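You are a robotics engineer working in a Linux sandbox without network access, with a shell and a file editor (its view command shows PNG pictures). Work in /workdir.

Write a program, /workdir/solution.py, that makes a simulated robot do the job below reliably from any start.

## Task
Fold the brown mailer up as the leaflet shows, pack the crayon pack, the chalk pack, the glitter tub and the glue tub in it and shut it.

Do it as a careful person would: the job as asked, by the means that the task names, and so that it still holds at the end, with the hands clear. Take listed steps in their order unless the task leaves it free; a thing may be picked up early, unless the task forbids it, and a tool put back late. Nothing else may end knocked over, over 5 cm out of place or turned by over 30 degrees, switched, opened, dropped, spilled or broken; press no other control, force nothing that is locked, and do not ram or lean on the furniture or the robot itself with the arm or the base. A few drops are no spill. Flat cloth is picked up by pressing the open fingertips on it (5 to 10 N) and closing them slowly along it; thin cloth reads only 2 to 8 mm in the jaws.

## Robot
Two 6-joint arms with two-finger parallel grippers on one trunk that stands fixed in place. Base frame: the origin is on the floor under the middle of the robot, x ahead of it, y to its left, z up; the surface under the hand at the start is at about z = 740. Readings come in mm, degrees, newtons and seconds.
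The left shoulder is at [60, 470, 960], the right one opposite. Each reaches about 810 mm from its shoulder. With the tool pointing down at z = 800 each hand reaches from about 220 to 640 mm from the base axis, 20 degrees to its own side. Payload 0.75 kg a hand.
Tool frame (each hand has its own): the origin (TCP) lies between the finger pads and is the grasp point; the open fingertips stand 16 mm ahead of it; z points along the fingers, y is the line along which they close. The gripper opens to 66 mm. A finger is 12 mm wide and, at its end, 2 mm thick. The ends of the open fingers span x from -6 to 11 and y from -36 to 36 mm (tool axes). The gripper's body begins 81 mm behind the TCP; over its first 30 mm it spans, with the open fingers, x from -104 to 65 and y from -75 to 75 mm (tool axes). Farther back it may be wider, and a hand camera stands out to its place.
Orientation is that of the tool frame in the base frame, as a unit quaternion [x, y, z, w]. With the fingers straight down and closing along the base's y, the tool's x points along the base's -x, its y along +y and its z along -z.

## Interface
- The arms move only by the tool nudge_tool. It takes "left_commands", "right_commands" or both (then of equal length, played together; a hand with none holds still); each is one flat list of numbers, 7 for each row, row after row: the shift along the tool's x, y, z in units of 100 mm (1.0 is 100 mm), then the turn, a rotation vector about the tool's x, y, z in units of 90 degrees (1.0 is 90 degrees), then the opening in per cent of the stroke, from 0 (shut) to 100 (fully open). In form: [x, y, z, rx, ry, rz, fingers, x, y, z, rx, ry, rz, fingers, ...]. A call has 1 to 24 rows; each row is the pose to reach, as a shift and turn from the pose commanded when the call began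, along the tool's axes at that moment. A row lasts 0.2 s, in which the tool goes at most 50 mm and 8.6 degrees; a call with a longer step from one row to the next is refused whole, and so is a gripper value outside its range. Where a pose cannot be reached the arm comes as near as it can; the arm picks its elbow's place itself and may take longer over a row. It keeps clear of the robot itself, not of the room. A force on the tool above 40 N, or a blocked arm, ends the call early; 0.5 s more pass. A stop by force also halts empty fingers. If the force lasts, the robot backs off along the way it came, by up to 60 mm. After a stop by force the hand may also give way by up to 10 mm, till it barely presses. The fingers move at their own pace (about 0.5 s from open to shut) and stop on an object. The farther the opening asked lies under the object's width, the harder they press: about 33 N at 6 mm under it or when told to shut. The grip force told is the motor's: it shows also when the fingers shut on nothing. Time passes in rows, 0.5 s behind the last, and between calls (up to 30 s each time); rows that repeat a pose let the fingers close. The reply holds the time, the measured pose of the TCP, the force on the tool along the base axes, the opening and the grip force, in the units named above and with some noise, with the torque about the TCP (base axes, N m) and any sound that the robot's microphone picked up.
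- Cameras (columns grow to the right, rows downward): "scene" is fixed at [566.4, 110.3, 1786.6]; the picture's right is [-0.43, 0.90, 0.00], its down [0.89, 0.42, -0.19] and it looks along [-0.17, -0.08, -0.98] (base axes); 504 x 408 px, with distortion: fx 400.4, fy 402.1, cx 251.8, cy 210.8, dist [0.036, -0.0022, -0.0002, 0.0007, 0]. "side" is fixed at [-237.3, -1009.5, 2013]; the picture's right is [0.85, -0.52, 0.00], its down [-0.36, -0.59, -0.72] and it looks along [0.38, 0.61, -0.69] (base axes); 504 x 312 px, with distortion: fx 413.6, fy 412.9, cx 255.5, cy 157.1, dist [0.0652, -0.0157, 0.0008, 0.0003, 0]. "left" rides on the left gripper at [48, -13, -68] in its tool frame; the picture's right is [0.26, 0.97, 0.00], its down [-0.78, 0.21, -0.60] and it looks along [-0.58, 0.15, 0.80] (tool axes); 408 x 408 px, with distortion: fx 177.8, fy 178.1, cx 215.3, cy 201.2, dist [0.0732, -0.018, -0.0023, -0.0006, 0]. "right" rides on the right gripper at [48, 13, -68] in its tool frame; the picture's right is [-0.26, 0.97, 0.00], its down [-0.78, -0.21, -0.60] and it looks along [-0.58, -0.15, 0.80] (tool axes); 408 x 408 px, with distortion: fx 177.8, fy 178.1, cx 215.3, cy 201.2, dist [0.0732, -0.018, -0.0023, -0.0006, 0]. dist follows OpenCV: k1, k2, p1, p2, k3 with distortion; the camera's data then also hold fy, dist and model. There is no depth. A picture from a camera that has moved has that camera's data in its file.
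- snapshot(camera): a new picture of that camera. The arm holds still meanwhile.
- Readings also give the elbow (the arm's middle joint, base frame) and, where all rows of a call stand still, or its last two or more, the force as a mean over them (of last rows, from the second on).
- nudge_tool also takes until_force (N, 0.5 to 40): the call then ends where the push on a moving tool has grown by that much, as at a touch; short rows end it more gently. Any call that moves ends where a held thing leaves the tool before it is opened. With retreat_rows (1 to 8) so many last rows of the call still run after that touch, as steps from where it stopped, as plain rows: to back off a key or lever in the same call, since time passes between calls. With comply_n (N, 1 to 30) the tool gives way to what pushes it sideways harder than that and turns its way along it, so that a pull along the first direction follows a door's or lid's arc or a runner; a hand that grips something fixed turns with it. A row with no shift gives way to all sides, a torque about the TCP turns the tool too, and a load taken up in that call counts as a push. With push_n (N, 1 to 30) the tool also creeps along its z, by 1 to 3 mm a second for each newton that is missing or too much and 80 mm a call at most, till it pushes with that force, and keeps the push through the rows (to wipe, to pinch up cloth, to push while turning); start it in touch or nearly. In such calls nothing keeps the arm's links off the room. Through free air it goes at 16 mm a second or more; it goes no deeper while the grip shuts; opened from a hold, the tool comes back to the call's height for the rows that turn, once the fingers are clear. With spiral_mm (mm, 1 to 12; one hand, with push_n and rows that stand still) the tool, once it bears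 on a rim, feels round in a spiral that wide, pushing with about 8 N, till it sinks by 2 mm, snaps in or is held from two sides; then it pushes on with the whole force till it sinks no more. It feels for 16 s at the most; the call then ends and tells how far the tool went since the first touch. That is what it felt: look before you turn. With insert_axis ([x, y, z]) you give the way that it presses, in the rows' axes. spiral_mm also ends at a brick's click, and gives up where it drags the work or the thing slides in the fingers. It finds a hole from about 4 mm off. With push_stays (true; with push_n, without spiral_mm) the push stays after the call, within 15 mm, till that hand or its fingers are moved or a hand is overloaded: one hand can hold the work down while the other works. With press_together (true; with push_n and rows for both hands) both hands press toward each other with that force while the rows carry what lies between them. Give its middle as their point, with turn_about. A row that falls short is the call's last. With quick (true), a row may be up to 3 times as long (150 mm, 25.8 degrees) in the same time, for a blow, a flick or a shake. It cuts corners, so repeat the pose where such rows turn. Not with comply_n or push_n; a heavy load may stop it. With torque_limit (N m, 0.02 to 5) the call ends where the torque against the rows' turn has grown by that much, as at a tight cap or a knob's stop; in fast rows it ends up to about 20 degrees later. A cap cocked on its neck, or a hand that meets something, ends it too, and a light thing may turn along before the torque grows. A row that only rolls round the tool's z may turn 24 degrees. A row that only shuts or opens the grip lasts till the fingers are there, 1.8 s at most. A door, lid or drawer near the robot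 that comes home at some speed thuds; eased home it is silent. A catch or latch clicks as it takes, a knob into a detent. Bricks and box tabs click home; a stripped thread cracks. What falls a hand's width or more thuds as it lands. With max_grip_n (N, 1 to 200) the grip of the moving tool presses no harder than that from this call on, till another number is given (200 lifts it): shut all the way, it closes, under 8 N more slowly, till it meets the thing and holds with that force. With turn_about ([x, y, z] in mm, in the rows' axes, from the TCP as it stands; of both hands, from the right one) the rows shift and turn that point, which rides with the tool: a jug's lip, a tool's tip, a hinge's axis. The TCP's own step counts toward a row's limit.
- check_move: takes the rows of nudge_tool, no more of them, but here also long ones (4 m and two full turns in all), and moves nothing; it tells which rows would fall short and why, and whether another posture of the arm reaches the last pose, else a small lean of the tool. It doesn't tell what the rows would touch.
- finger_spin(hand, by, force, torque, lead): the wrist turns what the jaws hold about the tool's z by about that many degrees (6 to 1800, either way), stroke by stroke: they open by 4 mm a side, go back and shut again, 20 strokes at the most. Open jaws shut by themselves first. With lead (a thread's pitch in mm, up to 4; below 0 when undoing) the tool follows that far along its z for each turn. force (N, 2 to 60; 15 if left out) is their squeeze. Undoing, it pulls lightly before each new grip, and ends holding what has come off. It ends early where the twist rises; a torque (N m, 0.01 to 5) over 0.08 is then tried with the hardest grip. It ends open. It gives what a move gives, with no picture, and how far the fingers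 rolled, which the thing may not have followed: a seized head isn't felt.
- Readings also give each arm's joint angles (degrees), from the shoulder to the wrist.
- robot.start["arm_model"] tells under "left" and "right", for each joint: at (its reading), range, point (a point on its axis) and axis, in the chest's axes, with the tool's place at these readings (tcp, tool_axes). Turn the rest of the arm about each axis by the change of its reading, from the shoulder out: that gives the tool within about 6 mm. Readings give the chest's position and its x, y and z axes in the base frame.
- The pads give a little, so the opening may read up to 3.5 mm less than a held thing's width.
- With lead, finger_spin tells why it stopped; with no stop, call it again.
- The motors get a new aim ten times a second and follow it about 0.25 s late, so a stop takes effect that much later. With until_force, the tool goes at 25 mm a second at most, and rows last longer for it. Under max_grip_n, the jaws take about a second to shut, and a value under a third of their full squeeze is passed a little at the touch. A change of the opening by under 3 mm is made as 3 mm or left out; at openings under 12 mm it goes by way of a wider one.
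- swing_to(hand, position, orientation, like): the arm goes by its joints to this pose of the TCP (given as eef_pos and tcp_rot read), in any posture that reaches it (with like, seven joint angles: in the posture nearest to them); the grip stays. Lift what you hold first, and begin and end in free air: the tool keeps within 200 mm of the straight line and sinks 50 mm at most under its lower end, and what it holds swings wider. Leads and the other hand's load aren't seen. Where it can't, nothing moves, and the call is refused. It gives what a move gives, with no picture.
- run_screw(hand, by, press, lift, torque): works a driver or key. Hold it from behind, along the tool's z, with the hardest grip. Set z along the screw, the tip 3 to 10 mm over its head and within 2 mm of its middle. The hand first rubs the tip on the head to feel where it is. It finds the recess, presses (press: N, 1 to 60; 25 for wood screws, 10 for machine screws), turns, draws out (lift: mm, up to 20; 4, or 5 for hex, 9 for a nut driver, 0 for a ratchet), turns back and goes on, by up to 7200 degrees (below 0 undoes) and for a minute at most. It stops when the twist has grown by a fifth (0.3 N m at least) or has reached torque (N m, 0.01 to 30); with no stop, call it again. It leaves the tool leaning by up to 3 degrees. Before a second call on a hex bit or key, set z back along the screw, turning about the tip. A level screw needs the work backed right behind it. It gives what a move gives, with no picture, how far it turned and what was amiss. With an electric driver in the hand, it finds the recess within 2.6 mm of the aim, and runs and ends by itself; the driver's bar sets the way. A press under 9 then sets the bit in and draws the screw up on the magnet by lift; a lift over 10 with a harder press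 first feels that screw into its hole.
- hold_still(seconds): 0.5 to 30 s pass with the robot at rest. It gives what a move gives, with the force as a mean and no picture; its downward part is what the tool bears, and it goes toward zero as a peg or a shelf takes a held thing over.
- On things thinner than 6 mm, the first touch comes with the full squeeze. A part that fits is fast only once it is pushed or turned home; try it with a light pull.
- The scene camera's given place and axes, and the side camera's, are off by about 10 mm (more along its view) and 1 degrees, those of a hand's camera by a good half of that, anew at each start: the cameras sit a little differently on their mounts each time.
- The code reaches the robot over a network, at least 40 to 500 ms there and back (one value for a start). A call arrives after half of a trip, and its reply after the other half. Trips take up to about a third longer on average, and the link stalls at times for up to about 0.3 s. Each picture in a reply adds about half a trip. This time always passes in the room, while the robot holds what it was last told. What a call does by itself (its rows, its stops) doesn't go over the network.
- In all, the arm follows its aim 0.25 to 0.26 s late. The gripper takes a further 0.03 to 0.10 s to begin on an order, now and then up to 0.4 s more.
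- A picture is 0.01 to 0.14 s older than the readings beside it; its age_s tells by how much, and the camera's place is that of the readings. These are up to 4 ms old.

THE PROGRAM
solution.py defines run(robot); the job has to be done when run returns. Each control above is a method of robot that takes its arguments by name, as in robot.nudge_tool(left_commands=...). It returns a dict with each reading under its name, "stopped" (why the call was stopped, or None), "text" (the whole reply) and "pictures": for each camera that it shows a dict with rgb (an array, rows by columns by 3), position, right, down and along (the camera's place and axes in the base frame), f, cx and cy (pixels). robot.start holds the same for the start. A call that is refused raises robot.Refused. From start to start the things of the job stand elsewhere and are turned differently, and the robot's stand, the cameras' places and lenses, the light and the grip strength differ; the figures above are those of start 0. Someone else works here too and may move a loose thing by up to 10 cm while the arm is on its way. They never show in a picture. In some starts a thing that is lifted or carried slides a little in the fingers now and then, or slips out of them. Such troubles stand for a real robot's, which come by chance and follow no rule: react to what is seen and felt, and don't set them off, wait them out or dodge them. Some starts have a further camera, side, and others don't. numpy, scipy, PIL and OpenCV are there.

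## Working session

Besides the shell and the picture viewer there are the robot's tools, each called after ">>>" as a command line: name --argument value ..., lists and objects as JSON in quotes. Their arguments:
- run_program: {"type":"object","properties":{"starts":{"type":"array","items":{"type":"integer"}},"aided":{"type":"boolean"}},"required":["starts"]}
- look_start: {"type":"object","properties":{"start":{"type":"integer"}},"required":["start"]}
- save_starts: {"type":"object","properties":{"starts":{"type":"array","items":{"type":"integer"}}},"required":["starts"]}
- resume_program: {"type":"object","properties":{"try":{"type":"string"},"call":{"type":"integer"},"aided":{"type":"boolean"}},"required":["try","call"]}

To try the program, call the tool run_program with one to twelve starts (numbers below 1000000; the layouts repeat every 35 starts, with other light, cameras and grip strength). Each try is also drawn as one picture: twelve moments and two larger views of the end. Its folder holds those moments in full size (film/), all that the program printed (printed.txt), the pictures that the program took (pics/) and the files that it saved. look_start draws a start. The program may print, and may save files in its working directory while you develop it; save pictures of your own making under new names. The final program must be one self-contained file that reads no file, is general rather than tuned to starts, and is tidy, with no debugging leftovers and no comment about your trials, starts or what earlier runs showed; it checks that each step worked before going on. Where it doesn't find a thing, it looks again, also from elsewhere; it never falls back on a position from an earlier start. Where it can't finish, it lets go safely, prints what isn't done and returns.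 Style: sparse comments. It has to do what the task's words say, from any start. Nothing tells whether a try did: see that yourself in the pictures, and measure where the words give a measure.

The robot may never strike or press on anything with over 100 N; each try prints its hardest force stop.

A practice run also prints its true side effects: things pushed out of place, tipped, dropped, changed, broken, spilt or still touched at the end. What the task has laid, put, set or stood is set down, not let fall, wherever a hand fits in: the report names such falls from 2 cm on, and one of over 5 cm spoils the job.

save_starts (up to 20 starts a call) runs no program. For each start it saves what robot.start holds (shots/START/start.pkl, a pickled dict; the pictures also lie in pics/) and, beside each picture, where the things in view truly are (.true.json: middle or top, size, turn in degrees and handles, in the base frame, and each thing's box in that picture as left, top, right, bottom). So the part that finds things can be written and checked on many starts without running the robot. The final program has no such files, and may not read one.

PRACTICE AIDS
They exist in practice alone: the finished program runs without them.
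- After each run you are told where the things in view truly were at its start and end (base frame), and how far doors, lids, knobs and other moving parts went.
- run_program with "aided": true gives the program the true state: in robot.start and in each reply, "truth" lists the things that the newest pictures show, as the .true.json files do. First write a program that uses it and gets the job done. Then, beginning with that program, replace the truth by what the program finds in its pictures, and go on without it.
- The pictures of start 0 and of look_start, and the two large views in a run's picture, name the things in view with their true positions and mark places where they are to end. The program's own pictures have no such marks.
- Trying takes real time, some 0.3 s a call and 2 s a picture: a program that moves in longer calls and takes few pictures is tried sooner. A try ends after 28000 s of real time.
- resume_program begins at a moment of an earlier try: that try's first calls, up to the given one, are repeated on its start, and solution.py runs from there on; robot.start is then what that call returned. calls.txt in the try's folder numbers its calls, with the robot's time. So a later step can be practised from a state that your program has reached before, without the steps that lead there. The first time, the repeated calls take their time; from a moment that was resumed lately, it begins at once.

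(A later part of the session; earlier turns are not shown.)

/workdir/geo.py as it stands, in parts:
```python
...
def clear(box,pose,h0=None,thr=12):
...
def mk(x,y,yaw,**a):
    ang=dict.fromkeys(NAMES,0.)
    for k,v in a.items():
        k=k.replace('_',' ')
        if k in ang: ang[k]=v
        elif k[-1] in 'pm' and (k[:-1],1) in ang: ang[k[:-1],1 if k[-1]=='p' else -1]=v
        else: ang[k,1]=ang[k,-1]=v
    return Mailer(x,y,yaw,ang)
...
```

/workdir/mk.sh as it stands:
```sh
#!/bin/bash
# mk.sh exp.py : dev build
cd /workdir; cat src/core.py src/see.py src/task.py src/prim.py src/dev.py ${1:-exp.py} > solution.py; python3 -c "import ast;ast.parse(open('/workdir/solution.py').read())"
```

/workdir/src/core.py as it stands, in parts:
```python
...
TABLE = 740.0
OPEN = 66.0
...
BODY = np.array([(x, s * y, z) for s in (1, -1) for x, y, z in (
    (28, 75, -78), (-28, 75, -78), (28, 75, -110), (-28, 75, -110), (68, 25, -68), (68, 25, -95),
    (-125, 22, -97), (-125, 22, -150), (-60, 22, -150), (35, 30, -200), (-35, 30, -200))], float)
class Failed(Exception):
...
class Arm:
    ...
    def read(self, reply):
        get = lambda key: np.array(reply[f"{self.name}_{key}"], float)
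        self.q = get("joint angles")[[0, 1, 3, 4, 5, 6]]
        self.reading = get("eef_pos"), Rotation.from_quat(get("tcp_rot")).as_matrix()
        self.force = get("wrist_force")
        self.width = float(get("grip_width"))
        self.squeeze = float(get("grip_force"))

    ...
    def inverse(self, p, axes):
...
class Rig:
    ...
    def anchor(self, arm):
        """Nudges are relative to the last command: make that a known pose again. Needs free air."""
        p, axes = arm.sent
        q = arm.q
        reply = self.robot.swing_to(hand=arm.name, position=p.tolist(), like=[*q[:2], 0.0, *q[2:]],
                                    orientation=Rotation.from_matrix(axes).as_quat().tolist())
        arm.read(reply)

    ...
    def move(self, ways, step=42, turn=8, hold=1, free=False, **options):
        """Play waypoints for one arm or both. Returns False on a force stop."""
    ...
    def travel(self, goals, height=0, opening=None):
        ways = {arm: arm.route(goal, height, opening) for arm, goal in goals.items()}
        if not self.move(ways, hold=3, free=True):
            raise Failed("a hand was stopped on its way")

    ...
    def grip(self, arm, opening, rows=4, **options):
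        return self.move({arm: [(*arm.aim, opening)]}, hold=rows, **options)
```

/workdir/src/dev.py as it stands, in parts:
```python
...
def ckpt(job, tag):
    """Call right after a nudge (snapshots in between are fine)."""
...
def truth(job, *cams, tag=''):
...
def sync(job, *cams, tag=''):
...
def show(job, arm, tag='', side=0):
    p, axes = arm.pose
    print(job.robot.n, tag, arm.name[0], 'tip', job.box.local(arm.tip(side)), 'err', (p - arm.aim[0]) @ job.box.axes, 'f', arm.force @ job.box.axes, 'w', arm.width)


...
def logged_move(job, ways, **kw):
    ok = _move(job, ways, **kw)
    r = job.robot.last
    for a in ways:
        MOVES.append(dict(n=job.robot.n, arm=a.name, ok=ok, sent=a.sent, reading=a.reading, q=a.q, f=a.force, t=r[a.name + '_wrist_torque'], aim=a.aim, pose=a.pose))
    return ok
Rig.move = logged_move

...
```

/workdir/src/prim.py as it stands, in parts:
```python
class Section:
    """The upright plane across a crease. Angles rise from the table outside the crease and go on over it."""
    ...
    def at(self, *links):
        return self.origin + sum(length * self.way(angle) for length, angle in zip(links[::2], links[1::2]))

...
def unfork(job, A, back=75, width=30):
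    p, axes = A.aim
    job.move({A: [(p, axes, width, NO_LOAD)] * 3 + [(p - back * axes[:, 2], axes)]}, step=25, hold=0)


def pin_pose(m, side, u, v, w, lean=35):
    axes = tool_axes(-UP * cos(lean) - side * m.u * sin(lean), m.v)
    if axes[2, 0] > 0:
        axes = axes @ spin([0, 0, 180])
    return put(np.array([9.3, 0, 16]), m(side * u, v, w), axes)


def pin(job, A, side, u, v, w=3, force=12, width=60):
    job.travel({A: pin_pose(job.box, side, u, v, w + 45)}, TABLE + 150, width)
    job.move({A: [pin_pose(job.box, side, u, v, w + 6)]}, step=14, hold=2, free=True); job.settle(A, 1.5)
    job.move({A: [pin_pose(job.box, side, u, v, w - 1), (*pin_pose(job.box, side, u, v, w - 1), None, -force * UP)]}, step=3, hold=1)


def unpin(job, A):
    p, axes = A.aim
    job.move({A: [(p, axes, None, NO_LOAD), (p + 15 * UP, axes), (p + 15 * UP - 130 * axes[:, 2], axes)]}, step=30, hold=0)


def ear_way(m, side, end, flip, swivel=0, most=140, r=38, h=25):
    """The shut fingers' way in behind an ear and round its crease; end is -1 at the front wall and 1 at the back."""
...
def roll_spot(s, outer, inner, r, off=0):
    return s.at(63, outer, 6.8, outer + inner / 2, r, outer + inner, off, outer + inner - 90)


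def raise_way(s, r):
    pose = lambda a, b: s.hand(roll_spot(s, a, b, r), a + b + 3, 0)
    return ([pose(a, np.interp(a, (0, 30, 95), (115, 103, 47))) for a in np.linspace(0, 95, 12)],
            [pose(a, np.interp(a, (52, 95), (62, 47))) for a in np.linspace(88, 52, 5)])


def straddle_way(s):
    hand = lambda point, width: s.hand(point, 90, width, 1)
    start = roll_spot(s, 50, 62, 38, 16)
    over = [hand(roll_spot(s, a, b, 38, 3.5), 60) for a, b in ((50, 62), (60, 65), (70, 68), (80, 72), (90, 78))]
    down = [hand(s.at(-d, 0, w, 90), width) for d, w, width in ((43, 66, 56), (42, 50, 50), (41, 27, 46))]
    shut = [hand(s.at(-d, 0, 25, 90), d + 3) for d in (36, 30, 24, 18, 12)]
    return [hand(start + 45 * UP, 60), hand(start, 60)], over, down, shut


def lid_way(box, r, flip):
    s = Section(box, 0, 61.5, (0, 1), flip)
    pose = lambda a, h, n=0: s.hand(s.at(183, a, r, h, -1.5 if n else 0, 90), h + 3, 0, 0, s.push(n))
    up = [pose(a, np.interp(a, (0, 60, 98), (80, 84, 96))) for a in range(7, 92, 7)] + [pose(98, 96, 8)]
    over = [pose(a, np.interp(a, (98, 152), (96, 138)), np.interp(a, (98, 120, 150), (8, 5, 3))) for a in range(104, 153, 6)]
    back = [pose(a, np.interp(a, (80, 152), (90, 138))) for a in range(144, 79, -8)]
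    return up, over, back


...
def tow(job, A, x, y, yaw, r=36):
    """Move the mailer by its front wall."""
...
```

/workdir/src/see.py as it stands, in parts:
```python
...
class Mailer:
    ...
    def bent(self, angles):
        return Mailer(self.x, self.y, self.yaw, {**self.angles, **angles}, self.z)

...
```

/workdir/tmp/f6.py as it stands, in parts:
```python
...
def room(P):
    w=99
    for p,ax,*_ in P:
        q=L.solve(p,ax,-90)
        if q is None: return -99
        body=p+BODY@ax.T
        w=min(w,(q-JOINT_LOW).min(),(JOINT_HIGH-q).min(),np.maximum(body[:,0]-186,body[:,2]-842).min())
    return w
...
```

>>> resume_program --try "042_start27" --call 162 --aided true

```text
start 27: the program ran to its end; ended at 396 s after 61 calls; force stops 0; side effects: kit box right inner is still touched; picture: runs/043_start27/film.png
truly, at the start (base frame, mm): brown mailer middle [369.0, 146.0, 741.0], turned -89.0 degrees; crayon pack middle [561.0, -310.0, 753.0], turned -171.0 degrees; brown mailer inside top [373.0, 146.0, 743.0], turned -89.0 degrees; chalk pack middle [481.0, -317.0, 753.0], turned -176.0 degrees; glitter tub middle [551.0, -210.0, 756.0], turned -174.0 degrees; glue tub middle [472.0, -218.0, 756.0], turned -174.0 degrees; brown mailer right outer wall middle [371.0, 11.0, 741.0], turned to 0.0 degrees (shut 90.0, open 0.0); brown mailer right wall top middle [372.0, -23.0, 741.0], turned to 0.0 degrees (shut 90.0, open 0.0); brown mailer right front ear middle [280.0, 17.0, 741.0], turned to -0.0 degrees (shut 90.0, open 0.0); brown mailer right inner wall middle [373.0, -58.0, 741.0], turned to 0.0 degrees (shut 90.0, open 0.0); brown mailer right back ear middle [463.0, 21.0, 741.0], turned to 0.0 degrees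 (shut 90.0, open 0.0); brown mailer front wall middle [276.0, 145.0, 741.0], turned to 0.0 degrees (shut 90.0, open 0.0); brown mailer back wall middle [462.0, 148.0, 741.0], turned to -0.0 degrees (shut 90.0, open 0.0); brown mailer right lid wing middle [556.0, 34.0, 741.0], turned to 0.0 degrees (shut 90.0, open 0.0); brown mailer lid middle [553.0, 150.0, 741.0], turned to -0.0 degrees (shut 90.0, open 0.0); brown mailer left outer wall middle [366.0, 281.0, 741.0], turned to 0.0 degrees (shut 90.0, open 0.0)
truly, at the end (base frame, mm): brown mailer middle [401.0, 223.0, 742.0], turned -82.0 degrees; crayon pack middle [561.0, -310.0, 753.0], turned -171.0 degrees; brown mailer inside top [405.0, 223.0, 743.0], turned -82.0 degrees; chalk pack middle [481.0, -317.0, 753.0], turned -176.0 degrees; glitter tub middle [551.0, -210.0, 756.0], turned -174.0 degrees; glue tub middle [472.0, -218.0, 756.0], turned -174.0 degrees; brown mailer right inner wall middle [429.0, 20.0, 741.0], turned to 0.3 degrees (shut 90.0, open 0.0); brown mailer right wall top middle [424.0, 54.0, 741.0], turned to -0.2 degrees (shut 90.0, open 0.0); brown mailer right outer wall middle [419.0, 89.0, 742.0], turned to -0.1 degrees (shut 90.0, open 0.0); brown mailer left inner wall middle [382.0, 366.0, 822.0], turned to 54.5 degrees (shut 90.0, open 0.0); brown mailer right front ear middle [344.0, 86.0, 768.0], turned to -1.2 degrees (shut 90.0, open 0.0); brown mailer right back ear middle [498.0, 107.0, 765.0], turned to -1.0 degrees (shut 90.0, open 0.0); brown mailer left front ear middle [335.0, 325.0, 780.0], turned to 68.6 degrees (shut 90.0, open 0.0); brown mailer left wall top middle [381.0, 370.0, 790.0], turned to 1.5 degrees (shut 90.0, open 0.0); brown mailer left outer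 wall middle [384.0, 347.0, 764.0], turned to 46.4 degrees (shut 90.0, open 0.0); brown mailer left back ear middle [445.0, 339.0, 781.0], turned to 70.2 degrees (shut 90.0, open 0.0)
truly, parts that move: brown mailer right outer wall turns from 90 (shut) to 0 (open) degrees: 0 at the start, -0.1 to 1.9 on the way, -0.1 at the end; brown mailer right wall top turns from 90 (shut) to 0 (open) degrees: 0 at the start, -0.3 to 0.3 on the way, -0.2 at the end; brown mailer right front ear turns from 90 (shut) to 0 (open) degrees: -0 at the start, -1.2 to -0 on the way, -1.2 at the end; brown mailer right inner wall turns from 90 (shut) to 0 (open) degrees: 0 at the start, 0 to 0.4 on the way, 0.3 at the end; brown mailer right back ear turns from 90 (shut) to 0 (open) degrees: 0 at the start, -1.3 to 0.6 on the way, -1 at the end; brown mailer front wall turns from 90 (shut) to 0 (open) degrees: 0 at the start, 0 to 87.8 on the way, 64.1 at the end; brown mailer back wall turns from 90 (shut) to 0 (open) degrees: -0 at the start, -0 to 92.9 on the way, 52.4 at the end; brown mailer right lid wing turns from 90 (shut) to 0 (open) degrees: 0 at the start, 0 to 0.6 on the way, 0.5 at the end
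resumed back up gap 0.7
tow 20.0 1 0
171 towed rfe=-1 rbe=-1 fw=72 bw=61 l=4 lfe=-1 | [405.0, 221.0, 741.0] -83.0 0
177 pin r tip [180.9  -0.1   5.1] err [-0.   0.   0.2] f [ 8.9 -9.9 19.3] w 59.9
ear 24.46948279581479
182  rfe=-1 rbe=-1 liw=16 | [405.0, 221.0, 742.0] -83.0 0
183  l tip [-76.2  47.9  37.9] err [-1.2 -0.2  0.2] f [-2.9 -7.6  6.2] w 0.0
185  rfe=-1 rbe=-1 bw=52 lbe=135 | [404.0, 221.0, 742.0] -83.0 0
188 set rfe=-1 rbe=-1 liw=16 lbe=70 | [404.0, 221.0, 742.0] -83.0 0
ear 27.93236690570302
192  rfe=-1 rbe=-1 fw=72 liw=16 lfe=1 | [404.0, 221.0, 742.0] -83.0 0
193  l tip [-75.6 -39.5  35.8] err [-0.5  2.   1.4] f [-0.4  3.3  4.6] w 0.0
195  rfe=-1 rbe=-1 fw=64 lfe=132 lbe=70 | [404.0, 221.0, 741.0] -83.0 0
198 set rfe=-1 rbe=-1 liw=16 lfe=69 lbe=70 | [404.0, 221.0, 742.0] -83.0 0
CKPT ears call 199 t 368
206 r 39 rfe=-1 rbe=-1 low=5 liw=32 lwt=6 lfe=68 lbe=70 | [403.0, 222.0, 742.0] -83.0 0
209  rfe=-1 rbe=-1 low=4 liw=102 lwt=12 lfe=70 lbe=70 | [401.0, 223.0, 742.0] -82.0 0
210  l tip [-142.1  -36.1   65.2] err [-6.4 -0.9 -0.6] f [-9.5 -5.4  4. ] w 1.8
212  row=2 rfe=-1 rbe=-1 low=25 liw=98 lwt=10 lfe=72 lbe=70 | [402.0, 223.0, 745.0] -82.0 2
213  l tip [-110.2  -35.6   88.6] err [-5.9 -0.4 -1.3] f [-10.6  -3.5   3.2] w 1.8
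215  row=1 rfe=-1 rbe=-1 low=61 liw=73 lwt=6 lfe=74 lbe=70 | [402.0, 223.0, 743.0] -82.0 1
216  l tip [-68.9 -35.2  93.3] err [-5.4 -0.  -1.4] f [-11.2  -4.9   4.1] w 1.8
218  row=1 rfe=-1 rbe=-1 fw=64 low=94 liw=48 lwt=2 lfe=100 | [402.0, 223.0, 743.0] -82.0 1
222 set rfe=-1 rbe=-1 low=46 liw=54 lwt=2 lfe=69 lbe=70 | [401.0, 223.0, 742.0] -82.0 0
CKPT raised call 223 t 396
```

```bash
cd /workdir && python3 - <<'E'
s=open('/workdir/src/prim.py').read()
s=s.replace("6.8, outer + inner / 2, r","6.8, outer + inner / 10, r")
s=s.replace("start = roll_spot(s, 50, 62, 38, 16)","start = roll_spot(s, 46, 56, 38, 20)").replace("((50, 62), (60, 65), (70, 68), (80, 72), (90, 78))","((46, 56), (58, 62), (70, 68), (80, 72), (90, 78))")
s=s.replace("((43, 66, 56), (42, 50, 50), (41, 27, 46))","((41, 70, 56), (40, 52, 50), (38, 30, 46))").replace("s.at(-d, 0, 25, 90), d + 3) for d in (36, 30, 24, 18, 12)","s.at(-d, 0, 28, 90), d + 3) for d in (33, 28, 23, 18, 13, 9)")
open('/workdir/src/prim.py','w').write(s)
E
cat > exp.py <<'E'
def experiment(job, tag):
    L, R = job.arms
    job.anchor(L); job.anchor(R)
    s = Section(job.box, -103.3, -20, (-1, 0), -1, -20)
    into, over, down, shut = straddle_way(s); print(L.room(into + over + down + shut))
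    job.travel({L: into[0][:2]}, TABLE + 160, 60)
    job.move({L: into[1:]}, step=20, hold=1, free=True)
    for part in (over, down[:1], down[1:2], down[2:], shut[:2], shut[2:4], shut[4:]):
        job.move({L: part}, step=8, hold=2); show(job, L, '', s.flip); truth(job, 'left', 'scene')
    job.grip(L, 0); show(job, L); truth(job, 'left', 'scene')
    unfork(job, L, 70, 40)
    sync(job, 'left', 'scene', tag='set'); ckpt(job, 'rolled')
E
./mk.sh
```

```text
(no output)
```

>>> resume_program --try "043_start27" --call 223 --aided true

```text
start 27: the program ran to its end; ended at 427 s after 32 calls; force stops 4, the hardest at 64 N; side effects: kit box right roll is still touched; picture: runs/044_start27/film.png
truly, at the start (base frame, mm): brown mailer middle [369.0, 146.0, 741.0], turned -89.0 degrees; crayon pack middle [561.0, -310.0, 753.0], turned -171.0 degrees; brown mailer inside top [373.0, 146.0, 743.0], turned -89.0 degrees; chalk pack middle [481.0, -317.0, 753.0], turned -176.0 degrees; glitter tub middle [551.0, -210.0, 756.0], turned -174.0 degrees; glue tub middle [472.0, -218.0, 756.0], turned -174.0 degrees; brown mailer right outer wall middle [371.0, 11.0, 741.0], turned to 0.0 degrees (shut 90.0, open 0.0); brown mailer right wall top middle [372.0, -23.0, 741.0], turned to 0.0 degrees (shut 90.0, open 0.0); brown mailer right front ear middle [280.0, 17.0, 741.0], turned to -0.0 degrees (shut 90.0, open 0.0); brown mailer right inner wall middle [373.0, -58.0, 741.0], turned to 0.0 degrees (shut 90.0, open 0.0); brown mailer right back ear middle [463.0, 21.0, 741.0], turned to 0.0 degrees (shut 90.0, open 0.0); brown mailer front wall middle [276.0, 145.0, 741.0], turned to 0.0 degrees (shut 90.0, open 0.0); brown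 mailer back wall middle [462.0, 148.0, 741.0], turned to -0.0 degrees (shut 90.0, open 0.0); brown mailer right lid wing middle [556.0, 34.0, 741.0], turned to 0.0 degrees (shut 90.0, open 0.0); brown mailer lid middle [553.0, 150.0, 741.0], turned to -0.0 degrees (shut 90.0, open 0.0); brown mailer left outer wall middle [366.0, 281.0, 741.0], turned to 0.0 degrees (shut 90.0, open 0.0)
truly, at the end (base frame, mm): brown mailer middle [412.0, 208.0, 741.0], turned -82.0 degrees; crayon pack middle [561.0, -310.0, 753.0], turned -171.0 degrees; brown mailer inside top [416.0, 208.0, 743.0], turned -82.0 degrees; chalk pack middle [481.0, -317.0, 753.0], turned -176.0 degrees; glitter tub middle [551.0, -210.0, 756.0], turned -174.0 degrees; glue tub middle [472.0, -218.0, 756.0], turned -174.0 degrees; brown mailer right wall top middle [437.0, 40.0, 742.0], turned to -0.1 degrees (shut 90.0, open 0.0); brown mailer right inner wall middle [442.0, 6.0, 742.0], turned to 0.1 degrees (shut 90.0, open 0.0); brown mailer right outer wall middle [432.0, 74.0, 742.0], turned to 0.0 degrees (shut 90.0, open 0.0); brown mailer left inner wall middle [395.0, 327.0, 831.0], turned to 54.7 degrees (shut 90.0, open 0.0); brown mailer right front ear middle [353.0, 70.0, 766.0], turned to -1.2 degrees (shut 90.0, open 0.0); brown mailer right back ear middle [511.0, 94.0, 765.0], turned to -0.9 degrees (shut 90.0, open 0.0); brown mailer left front ear middle [342.0, 303.0, 782.0], turned to 80.3 degrees (shut 90.0, open 0.0); brown mailer left wall top middle [393.0, 340.0, 801.0], turned to 1.5 degrees (shut 90.0, open 0.0); brown mailer left outer wall middle [395.0, 324.0, 770.0], turned to 62.8 degrees (shut 90.0, open 0.0); brown mailer left back ear middle [456.0, 321.0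, 782.0], turned to 78.6 degrees (shut 90.0, open 0.0)
truly, parts that move: brown mailer right outer wall turns from 90 (shut) to 0 (open) degrees: 0 at the start, -0.1 to 1.9 on the way, 0 at the end; brown mailer right wall top turns from 90 (shut) to 0 (open) degrees: 0 at the start, -0.3 to 0.3 on the way, -0.1 at the end; brown mailer right front ear turns from 90 (shut) to 0 (open) degrees: -0 at the start, -1.2 to -0 on the way, -1.2 at the end; brown mailer right inner wall turns from 90 (shut) to 0 (open) degrees: 0 at the start, 0 to 0.4 on the way, 0.1 at the end; brown mailer right back ear turns from 90 (shut) to 0 (open) degrees: 0 at the start, -1.3 to 0 on the way, -0.9 at the end; brown mailer front wall turns from 90 (shut) to 0 (open) degrees: 0 at the start, 0 to 87.8 on the way, 64.1 at the end; brown mailer back wall turns from 90 (shut) to 0 (open) degrees: -0 at the start, -0 to 63.8 on the way, 52.4 at the end; brown mailer right lid wing turns from 90 (shut) to 0 (open) degrees: 0 at the start, 0 to 0.5 on the way, 0.5 at the end
resumed raised gap 0.6
15.196754713697818
228  l tip [-64.9 -22.2  83.3] err [ 1.1 -1.9 -0.5] f [-4.6 -6.4  6.6] w 59.8
230  rfe=-1 rbe=-1 low=93 liw=67 lwt=3 lfe=97 lbe=100 | [401.0, 223.0, 741.0] -82.0 0
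231  l tip [-55.  -21.4  76.4] err [ 7.1 -1.2  3.1] f [-2.8 -6.9  8.2] w 56.0
233  rfe=-1 rbe=-1 low=100 liw=69 lwt=4 lfe=114 lbe=109 | [401.0, 223.0, 741.0] -82.0 0
234  l tip [-48.  -20.4  69. ] err [14.7 -0.3 13.1] f [-1.7 -9.3 29.1] w 49.9
236  rfe=-1 rbe=-1 low=105 liw=67 lwt=10 lfe=127 lbe=118 | [402.0, 223.0, 741.0] -83.0 0
STOP 237 stopped in row 3 (left hand): the force on the tool passed its limit at 48 N (the readings are from after the 
237  l tip [-47.  -17.8  67.9] err [0. 0. 0.] f [-1.2 -1.9  5.5] w 45.4
239  rfe=-1 rbe=-1 low=103 liw=74 lwt=8 lfe=118 lbe=117 | [405.0, 222.0, 741.0] -83.0 0
STOP 240 stopped in row 4 (left hand): the force on the tool passed its limit at 41 N (the readings are from after the 
240  l tip [-48.  -12.2  65.5] err [0. 0. 0.] f [-2.8 -2.3  5. ] w 36.7
242  rfe=-1 rbe=-1 low=105 liw=72 lwt=11 lfe=125 lbe=126 | [408.0, 220.0, 741.0] -83.0 0
STOP 243 stopped in row 6 (left hand): the force on the tool passed its limit at 43 N (the readings are from after the 
243  l tip [-52.4  -9.4  65.1] err [0. 0. 0.] f [1.  2.1 3.6] w 27.7
245  rfe=-1 rbe=-1 low=106 liw=76 lwt=9 lfe=132 lbe=131 | [411.0, 217.0, 741.0] -83.0 0
STOP 246 stopped in row 6 (left hand): the force on the tool passed its limit at 64 N (the readings are from after the 
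246  l tip [-53.5  -7.9  64.6] err [0. 0. 0.] f [ 0.2 -0.1  2.2] w 26.8
248  rfe=-1 rbe=-1 low=107 liw=79 lwt=6 lfe=134 lbe=135 | [411.0, 218.0, 741.0] -83.0 0
249  l tip [-63.8  -5.3  69. ] err [3.  2.1 5.5] f [-3.2 -2.3  6.4] w 0.0
251  rfe=-1 rbe=-1 low=110 liw=65 lwt=6 lfe=139 lbe=136 | [414.0, 211.0, 741.0] -83.0 0
254 set rfe=-1 rbe=-1 low=63 liw=55 lwt=2 lfe=80 lbe=79 | [412.0, 208.0, 741.0] -82.0 0
CKPT rolled call 255 t 427
```

```bash
cd /workdir
python3 - <<'E'
s=open('/workdir/src/prim.py').read()
s=s[:s.index('def straddle_way')]+s[s.index('def lid_way'):]
s=s.replace("def pin(job, A, side, u, v, w=3, force=12, width=60):","def pin(job, A, side, u, v, w=3, force=14, width=60):").replace("def pin_pose(m, side, u, v, w, lean=35):","def pin_pose(m, side, u, v, w, lean=42):")
s=s.replace("""    return ([pose(a, np.interp(a, (0, 95), (130, 47)))""","XX")
a=s.index('def raise_way'); b=s.index('def lid_way')
s=s[:a]+'''def raise_way(s, r):
    pose = lambda a, b: s.hand(roll_spot(s, a, b, r), a + b + 3, 0)
    return ([pose(0, b) for b in (95, 105)] + [pose(a, np.interp(a, (0, 25, 85), (115, 112, 57))) for a in np.linspace(0, 85, 11)],
            [pose(a, np.interp(a, (45, 85), (82, 57))) for a in np.linspace(77, 45, 5)])


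'''+s[b:]
s+='''

def press_way(s, r, start, end, tilts):
    """The shut fingers' way that folds a raised panel flat from outside, and lets it come back."""
    hand = lambda a, off=4: s.hand(s.at(r, a, off, a - 90), np.interp(a, *tilts), 0)
    p, axes = hand(start, 24)[:2]
    back = [hand(a) for a in np.arange(end - 10, 85, -12)] + [hand(85, 14)]
    return ([(p - 40 * axes[:, 2], axes), hand(start, 24)] + [hand(a) for a in np.linspace(start, end, 14)],
            back + [(back[-1][0] - 50 * back[-1][1][:, 2], back[-1][1])])


def press(job, A, where, r, start, end, tilts, flips=(1, -1), leans=(0, 20, -20, 35, -35)):
    ways = {(flip, lean): press_way(Section(job.box, *where, flip, lean), r, start, end, tilts) for flip in flips for lean in leans}
    room, key = max((min(15, A.room(sum(way, []))) - abs(key[1]) / 10, key) for key, way in ways.items())
    print('press', room, key)
    down, back = ways[key]
    return down, back


def corner_way(s, reach=38):
    """The fingers across the rolled wall's corner: one holds the outer wall up, the other turns the inner wall down."""
    def hand(outer, inner):
        low = s.at(32, outer, 2, outer - 90)
        high = s.at(63, outer, 6.8, outer + np.interp(inner, (130, 180), (5, 80)), reach, outer + inner, 2, outer + inner - 90)
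        across = high - low
        return s.hand(low, np.degrees(np.arctan2(-across @ s.out, across[2])), min(OPEN, np.linalg.norm(across)), -1)
    rise = [s.hand(s.at(32, a, off, a - 90), 40, OPEN, -1) for a, off in ((38, 8), (45, 2), (60, 2), (75, 2), (87, 2))]
    p, axes = rise[0][:2]
    return [(p - 70 * axes[:, 2], axes)] + rise, [hand(87, b) for b in range(90, 181, 10)]
'''
open('/workdir/src/prim.py','w').write(s)
s=open('/workdir/src/dev.py').read()
s=s.replace("    return ok\nRig.move","    if not ok: raise Failed('force stop')\n    return ok\nRig.move")
open('/workdir/src/dev.py','w').write(s)
E
./mk.sh; cat > t1.py <<'E'
exec(open('geo.py').read())
class J: pass
j=J()
def cl(m,P,thr=8): return sorted({c for p in P for c in clear(m,(p[0],p[1],p[2] if len(p)>2 else 0),None,thr).split(', ') if c})[:6]
for x,y,yaw in ((320,240,-87),(320,300,-90)):
  for u in (0,-60):
    j.box=mk(x,y,yaw); press(j,L,(u,61.5,(0,1)),52,62,170,((60,130,170),(35,85,90)))
for x,y,yaw in ((410,225,-83),(410,300,-85)):
    j.box=m=mk(x,y,yaw,front=75,back=75,lid=-3,tuck=7,front_earm=70,back_earm=70)
    d,b=press(j,L,(0,-61.5,(0,-1)),48,68,172,((60,130,170),(45,75,78))); print(cl(m.bent({'front':170,'back':88}),d[-3:]))
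    d,b=press(j,L,(-173.1,0,(-1,0)),42,50,166,((50,120,166),(40,58,62))); print(cl(m.bent({('inner',-1):165}),d[-6:]))
    for flip,lean,v in ((-1,-10,-35),(-1,-15,-30),(1,0,-15)):
        s3=Section(m,-173.1,v,(-1,0),flip,lean);s1=Section(m,-103.3,v,(-1,0),flip,lean)
        P=[s3.hand(s3.at(84,88),91)]+sum(raise_way(s1,30),[]); print('raise',flip,lean,L.room(P),cl(m,P))
    for flip,lean,v in ((-1,-25,-20),(-1,-18,-30),(1,0,-10)):
        P=sum(corner_way(Section(m,-103.3,v,(-1,0),flip,lean)),[]); print('corner',flip,lean,L.room(P),cl(m.bent({'back':85,'front':85}),P))
    m=mk(x,y,yaw,front=88,back=88,lid=-3,tuck=7)
    for end in (1,-1): P=sum(ear_way(m,-1,end,-1),[]); print('ear',L.room(P),cl(m,P))
print([(round(p[2]),) for p in corner_way(s1)[1]])
E
python3 t1.py
```

```text
press 7.671962248401229 (1, 35)
press 8.96843655762386 (1, 35)
press 6.816560352793658 (1, 35)
press 6.597152629834554 (1, 35)
press -1.0 (-1, 0)
[]
press 15.0 (1, 0)
[]
raise -1 -10 23.8391118368517 ['rail/front 0', 'rail/front 4', 'rail/front 5']
raise -1 -15 19.78526591828929 ['rail/front 0', 'rail/front 2', 'rail/front 3', 'rail/front 7']
raise 1 0 12.730188007238894 []
corner -1 -25 -1 []
corner -1 -18 1.1992655899866929 []
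corner 1 0 -1 []
ear 27.39869605548772 ['body/wing- 4', 'd405/wing- 6', 'rail/lid 4', 'rail/wing- 0', 'rail/wing- 5', 'rail/wing- 6']
ear 29.869844548114514 ['d405/wing- 0', 'd405/wing- 7']
press -1.0 (-1, 0)
[]
press 15.0 (1, 0)
[]
raise -1 -10 18.602782082684584 ['rail/front 0', 'rail/front 4', 'rail/front 5']
raise -1 -15 13.128342454880475 ['rail/front 0', 'rail/front 2', 'rail/front 3', 'rail/front 7']
raise 1 0 -1 []
corner -1 -25 -1 []
corner -1 -18 4.08688510018367 []
corner 1 0 -1 []
ear 24.150537947255074 ['body/wing- 4', 'd405/wing- 6', 'rail/lid 4', 'rail/wing- 0', 'rail/wing- 5', 'rail/wing- 6']
ear 37.541185975569704 ['d405/wing- 0', 'd405/wing- 7']
[(57,), (52,), (47,), (42,), (36,), (32,), (27,), (22,), (17,), (12,)]
```

```bash
cd /workdir && cat > t1.py <<'E'
exec(open('geo.py').read())
m=mk(410,225,-83,front=75,back=75)
def js(P):
    for p in P:
        q=L.inverse(p[0],p[1]); body=p[0]+BODY@p[1].T
        print('   ',None if q is None else q.round(), round(np.maximum(body[:,0]-186,body[:,2]-842).min()))
for flip in (1,-1):
  for lean in (35,-35):
    print(flip,lean); d,b=press_way(Section(m,0,-61.5,(0,-1),flip,lean),48,68,172,((60,130,170),(45,75,78))); js(d[::5])
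for flip,lean,v in ((-1,-25,-20),(1,0,-10)):
    print('corner',flip); a,b=corner_way(Section(m,-103.3,v,(-1,0),flip,lean)); js(a[::5]+b[::3])
E
python3 t1.py
```

```text
1 35
    [ 73.  40.  97. -40.  83.  23.] -8
    [ 62.  39.  97. -39.  76.   9.] 42
    [ 53.  42.  87. -29.  78. -12.] 96
    [ 50.  48.  82. -28.  77. -16.] 119
1 -35
    [  56.   14.  160. -162.   47.  121.] -21
    [ 39.  16. 147. 169.  29. 138.] 28
    [  28.   19.  134.  104.   21. -159.] 83
    [  25.   26.  129.  100.   24. -157.] 106
-1 35
    [  53.   15.  161. -165.   49.  -58.] -25
    [ 37.  17. 147. 167.  30. -42.] 29
    [ 26.  20. 135. 106.  22.  18.] 83
    [ 24.  27. 129. 102.  24.  21.] 106
-1 -35
    [  73.   38.   99.  -40.   82. -156.] -13
    [  62.   37.   99.  -39.   76. -170.] 39
    [ 53.  41.  89. -29.  78. 168.] 94
    [ 50.  46.  85. -28.  77. 164.] 117
corner -1
    [-16.  12. 156. 104.  50. -95.] 42
    [  6.  20. 149. 127.  47. -99.] 56
    [   7.   19.  149.  128.   44. -100.] 56
    [  16.   14.  147.  137.   24. -104.] 82
    [  28.   13.  141. -108.    5.  145.] 84
    [ 45.  26. 122. -50.  48.  86.] 87
corner 1
    [-15.  19. 131.  61.  60. 125.] 53
    [ -0.  24. 131.  76.  52. 122.] 58
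    [  0.  24. 131.  74.  49. 125.] 58
    [  8.  20. 129.  58.  38. 146.] 65
    [  18.   19.  124.   21.   34. -172.] 69
    [  35.   31.  106.  -21.   62. -124.] 77
```

```bash
cd /workdir && sed -i 's/for b in (95, 105)\] + \[pose(a, np.interp(a, (0, 25, 85), (115, 112, 57)))/for b in (95, 105)] + [pose(a, np.interp(a, (0, 25, 50, 85), (112, 102, 86, 57)))/' src/prim.py && cat > exp.py <<'E'
def experiment(job, tag):
    L, R = job.arms
    job.anchor(L); job.anchor(R)
    if tag == 'back up':
        pin(job, R, 1, 185, 0); show(job, R, 'pin')
        down, back = press(job, L, (-30, 61.5, (0, 1)), 52, 60, 171, ((60, 130, 170), (35, 85, 90)))
        job.move({L: [(L.aim[0] + [60, 200, 0], L.aim[1])]}, hold=0)
        job.travel({L: down[0][:2]}, 0, 0)
        job.move({L: down[1:9]}, step=14, hold=1); truth(job, 'left', 'scene')
        job.move({L: down[9:]}, step=10, hold=2); show(job, L); truth(job, 'left', 'scene')
        job.move({L: back}, step=18, hold=0); unpin(job, R)
        sync(job, 'left', 'scene', tag='set')
        job.move({L: [(L.aim[0] + [0, 200, 60], L.aim[1])]}, hold=0)
        tow(job, L, 412, 225, -88)
        sync(job, 'left', 'scene', tag='towed')
        pin(job, R, 1, 185, 0)
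        down, back = press(job, L, (0, -61.5, (0, -1)), 48, 66, 173, ((60, 130, 170), (62, 75, 78)))
        job.travel({L: down[0][:2]}, 0, 0)
        job.move({L: down[1:]}, step=12, hold=2); show(job, L); truth(job, 'left', 'scene')
        job.move({L: back}, step=18, hold=0)
        sync(job, 'left', 'scene', tag='set'); ckpt(job, 'walls')
    for end in (-1, 1):
        into, fold, out = ear_way(job.box, -1, end, -1); print('ear', L.room(into + fold + out))
        job.travel({L: into[0][:2]}, TABLE + 130 if end < 0 else 0, 0)
        job.move({L: into[1:] + fold}, step=14, hold=1); truth(job, 'left', 'scene')
        job.move({L: out + [(out[-1][0] - 40 * out[-1][1][:, 2], out[-1][1])]}, step=20, hold=1)
        sync(job, 'left', 'scene', tag='set')
    ckpt(job, 'ears')
E
./mk.sh; cat > t1.py <<'E'
exec(open('geo.py').read())
def cl(m,P,thr=8): return sorted({c for p in P for c in clear(m,(p[0],p[1],p[2] if len(p)>2 else 0),None,thr).split(', ') if c})[:6]
for x,y,yaw in ((410,225,-83),(410,225,-90),(410,225,-100),(410,300,-90)):
    m=mk(x,y,yaw,front=75,back=75,lid=-3,tuck=7,front_earm=70,back_earm=70)
    for flip,lean,v in ((-1,-10,-33),):
        s3=Section(m,-173.1,v,(-1,0),flip,lean);s1=Section(m,-103.3,v,(-1,0),flip,lean)
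        P=[s3.hand(s3.at(84,88),91)]+sum(raise_way(s1,30),[]); print('raise',flip,lean,L.room(P),cl(m,P))
        P=sum(corner_way(s1),[]); print('corner',flip,lean,L.room(P),cl(m.bent({'back':85,'front':85}),P))
E
python3 t1.py
```

```text
raise -1 -10 23.945546728914284 []
corner -1 -10 12.173400520134116 ['d405/lid 1', 'd405/lid 4', 'd405/wing- 4', 'd405/wing- 5', 'd405/wing- 7']
raise -1 -10 22.862530856281783 []
corner -1 -10 15.455580526902395 ['d405/lid 1', 'd405/lid 4', 'd405/wing- 4', 'd405/wing- 5', 'd405/wing- 7']
raise -1 -10 22.109499420752396 []
corner -1 -10 20.325085352737144 ['d405/lid 1', 'd405/lid 4', 'd405/wing- 4', 'd405/wing- 5', 'd405/wing- 7']
raise -1 -10 18.363966243465217 []
corner -1 -10 16.59169300287037 ['d405/lid 1', 'd405/lid 4', 'd405/wing- 4', 'd405/wing- 5', 'd405/wing- 7']
```

>>> resume_program --try "042_start27" --call 162 --aided true

```text
start 27: the program ran to its end; ended at 375 s after 31 calls; force stops 0; side effects: kit box right front ear is still touched; kit box flap is still touched; picture: runs/045_start27/film.png
truly, at the start (base frame, mm): brown mailer middle [369.0, 146.0, 741.0], turned -89.0 degrees; crayon pack middle [561.0, -310.0, 753.0], turned -171.0 degrees; brown mailer inside top [373.0, 146.0, 743.0], turned -89.0 degrees; chalk pack middle [481.0, -317.0, 753.0], turned -176.0 degrees; glitter tub middle [551.0, -210.0, 756.0], turned -174.0 degrees; glue tub middle [472.0, -218.0, 756.0], turned -174.0 degrees; brown mailer right outer wall middle [371.0, 11.0, 741.0], turned to 0.0 degrees (shut 90.0, open 0.0); brown mailer right wall top middle [372.0, -23.0, 741.0], turned to 0.0 degrees (shut 90.0, open 0.0); brown mailer right front ear middle [280.0, 17.0, 741.0],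 turned to -0.0 degrees (shut 90.0, open 0.0); brown mailer right inner wall middle [373.0, -58.0, 741.0], turned to 0.0 degrees (shut 90.0, open 0.0); brown mailer right back ear middle [463.0, 21.0, 741.0], turned to 0.0 degrees (shut 90.0, open 0.0); brown mailer front wall middle [276.0, 145.0, 741.0], turned to 0.0 degrees (shut 90.0, open 0.0); brown mailer back wall middle [462.0, 148.0, 741.0], turned to -0.0 degrees (shut 90.0, open 0.0); brown mailer right lid wing middle [556.0, 34.0, 741.0], turned to 0.0 degrees (shut 90.0, open 0.0); brown mailer lid middle [553.0, 150.0, 741.0], turned to -0.0 degrees (shut 90.0, open 0.0); brown mailer left outer wall middle [366.0, 281.0, 741.0], turned to 0.0 degrees (shut 90.0, open 0.0)
truly, at the end (base frame, mm): brown mailer middle [294.0, 99.0, 741.0], turned -109.0 degrees; crayon pack middle [561.0, -310.0, 753.0], turned -171.0 degrees; brown mailer inside top [298.0, 97.0, 743.0], turned -109.0 degrees; chalk pack middle [481.0, -317.0, 753.0], turned -176.0 degrees; glitter tub middle [551.0, -210.0, 756.0], turned -174.0 degrees; glue tub middle [472.0, -218.0, 756.0], turned -174.0 degrees; brown mailer left lid wing middle [415.0, 180.0, 856.0], turned to 0.5 degrees (shut 90.0, open 0.0); brown mailer right inner wall middle [229.0, -95.0, 742.0], turned to -0.4 degrees (shut 90.0, open 0.0); brown mailer right wall top middle [240.0, -62.0, 742.0], turned to -0.3 degrees (shut 90.0, open 0.0); brown mailer right lid wing middle [334.0, -35.0, 855.0], turned to 19.1 degrees (shut 90.0, open 0.0); brown mailer left back ear middle [409.0, 194.0, 767.0], turned to -0.6 degrees (shut 90.0, open 0.0); brown mailer left outer wall middle [338.0, 226.0, 742.0], turned to 0.0 degrees (shut 90.0, open 0.0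); brown mailer right outer wall middle [251.0, -29.0, 742.0], turned to 0.3 degrees (shut 90.0, open 0.0); brown mailer left front ear middle [268.0, 242.0, 770.0], turned to -1.1 degrees (shut 90.0, open 0.0); brown mailer left wall top middle [349.0, 259.0, 742.0], turned to -0.1 degrees (shut 90.0, open 0.0); brown mailer right back ear middle [327.0, -47.0, 767.0], turned to -0.7 degrees (shut 90.0, open 0.0)
truly, parts that move: brown mailer right outer wall turns from 90 (shut) to 0 (open) degrees: 0 at the start, 0 to 0.5 on the way, 0.3 at the end; brown mailer right wall top turns from 90 (shut) to 0 (open) degrees: 0 at the start, -0.3 to 0.3 on the way, -0.3 at the end; brown mailer right front ear turns from 90 (shut) to 0 (open) degrees: -0 at the start, -1.2 to -0 on the way, -1.2 at the end; brown mailer right inner wall turns from 90 (shut) to 0 (open) degrees: 0 at the start, -0.4 to 0.2 on the way, -0.4 at the end; brown mailer right back ear turns from 90 (shut) to 0 (open) degrees: 0 at the start, -9.7 to 0 on the way, -0.7 at the end; brown mailer front wall turns from 90 (shut) to 0 (open) degrees: 0 at the start, 0 to 74.1 on the way, 72 at the end; brown mailer back wall turns from 90 (shut) to 0 (open) degrees: -0 at the start, -0 to 141.7 on the way, 74.6 at the end; brown mailer right lid wing turns from 90 (shut) to 0 (open) degrees: 0 at the start, 0 to 19.1 on the way, 19.1 at the end
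resumed back up gap 0.7
170 pin r tip [181.2  -0.2   6.1] err [-0.  -0.2  0.7] f [-2.5  1.6 17. ] w 59.9
press 6.425458619348738 (1, 35)
176  rfe=-1 rbe=-1 bw=112 l=7 lbe=-1 | [320.0, 240.0, 742.0] -87.0 0
177  l tip [-29.7  32.7  30.4] err [ 0.  21.  14.1] f [-0.   8.1 20.3] w 0.0
179  rfe=-1 rbe=-10 bw=142 l=6 lbe=-10 | [319.0, 240.0, 741.0] -87.0 0
183 set bw=75 l=5 lbe=-1 tf=15 | [313.0, 240.0, 741.0] -85.0 0
tow 20.0 1 0
192 towed rbe=-1 rlw=18 l=38 liw=16 lfe=-1 lbe=-1 tf=9 | [282.0, 101.0, 742.0] -103.0 0
  TXT 193 right hand out of reach, approached as far as the arm can: row 9 (row 9: the arm would meet the robot's body; short by 3.0 mm and 0.0 degrees)
Traceback (most recent call last):
  File "solution.py", line 1097, in run
    experiment(job, tag)
    ~~~~~~~~~~^^^^^^^^^^
  File "solution.py", line 1116, in experiment
    pin(job, R, 1, 185, 0)
    ~~~^^^^^^^^^^^^^^^^^^^
  File "solution.py", line 885, in pin
    job.travel({A: pin_pose(job.box, side, u, v, w + 45)}, TABLE + 150, width)
    ~~~~~~~~~~^^^^^^^^^^^^^^^^^^^^^^^^^^^^^^^^^^^^^^^^^^^^^^^^^^^^^^^^^^^^^^^^
  File "solution.py", line 315, in travel
    if not self.move(ways, hold=3, free=True):
           ~~~~~~~~~^^^^^^^^^^^^^^^^^^^^^^^^^
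  File "solution.py", line 1089, in logged_move
    if not ok: raise Failed('force stop')
               ^^^^^^^^^^^^^^^^^^^^^^^^^^
<run_path>.Failed: force stop
```

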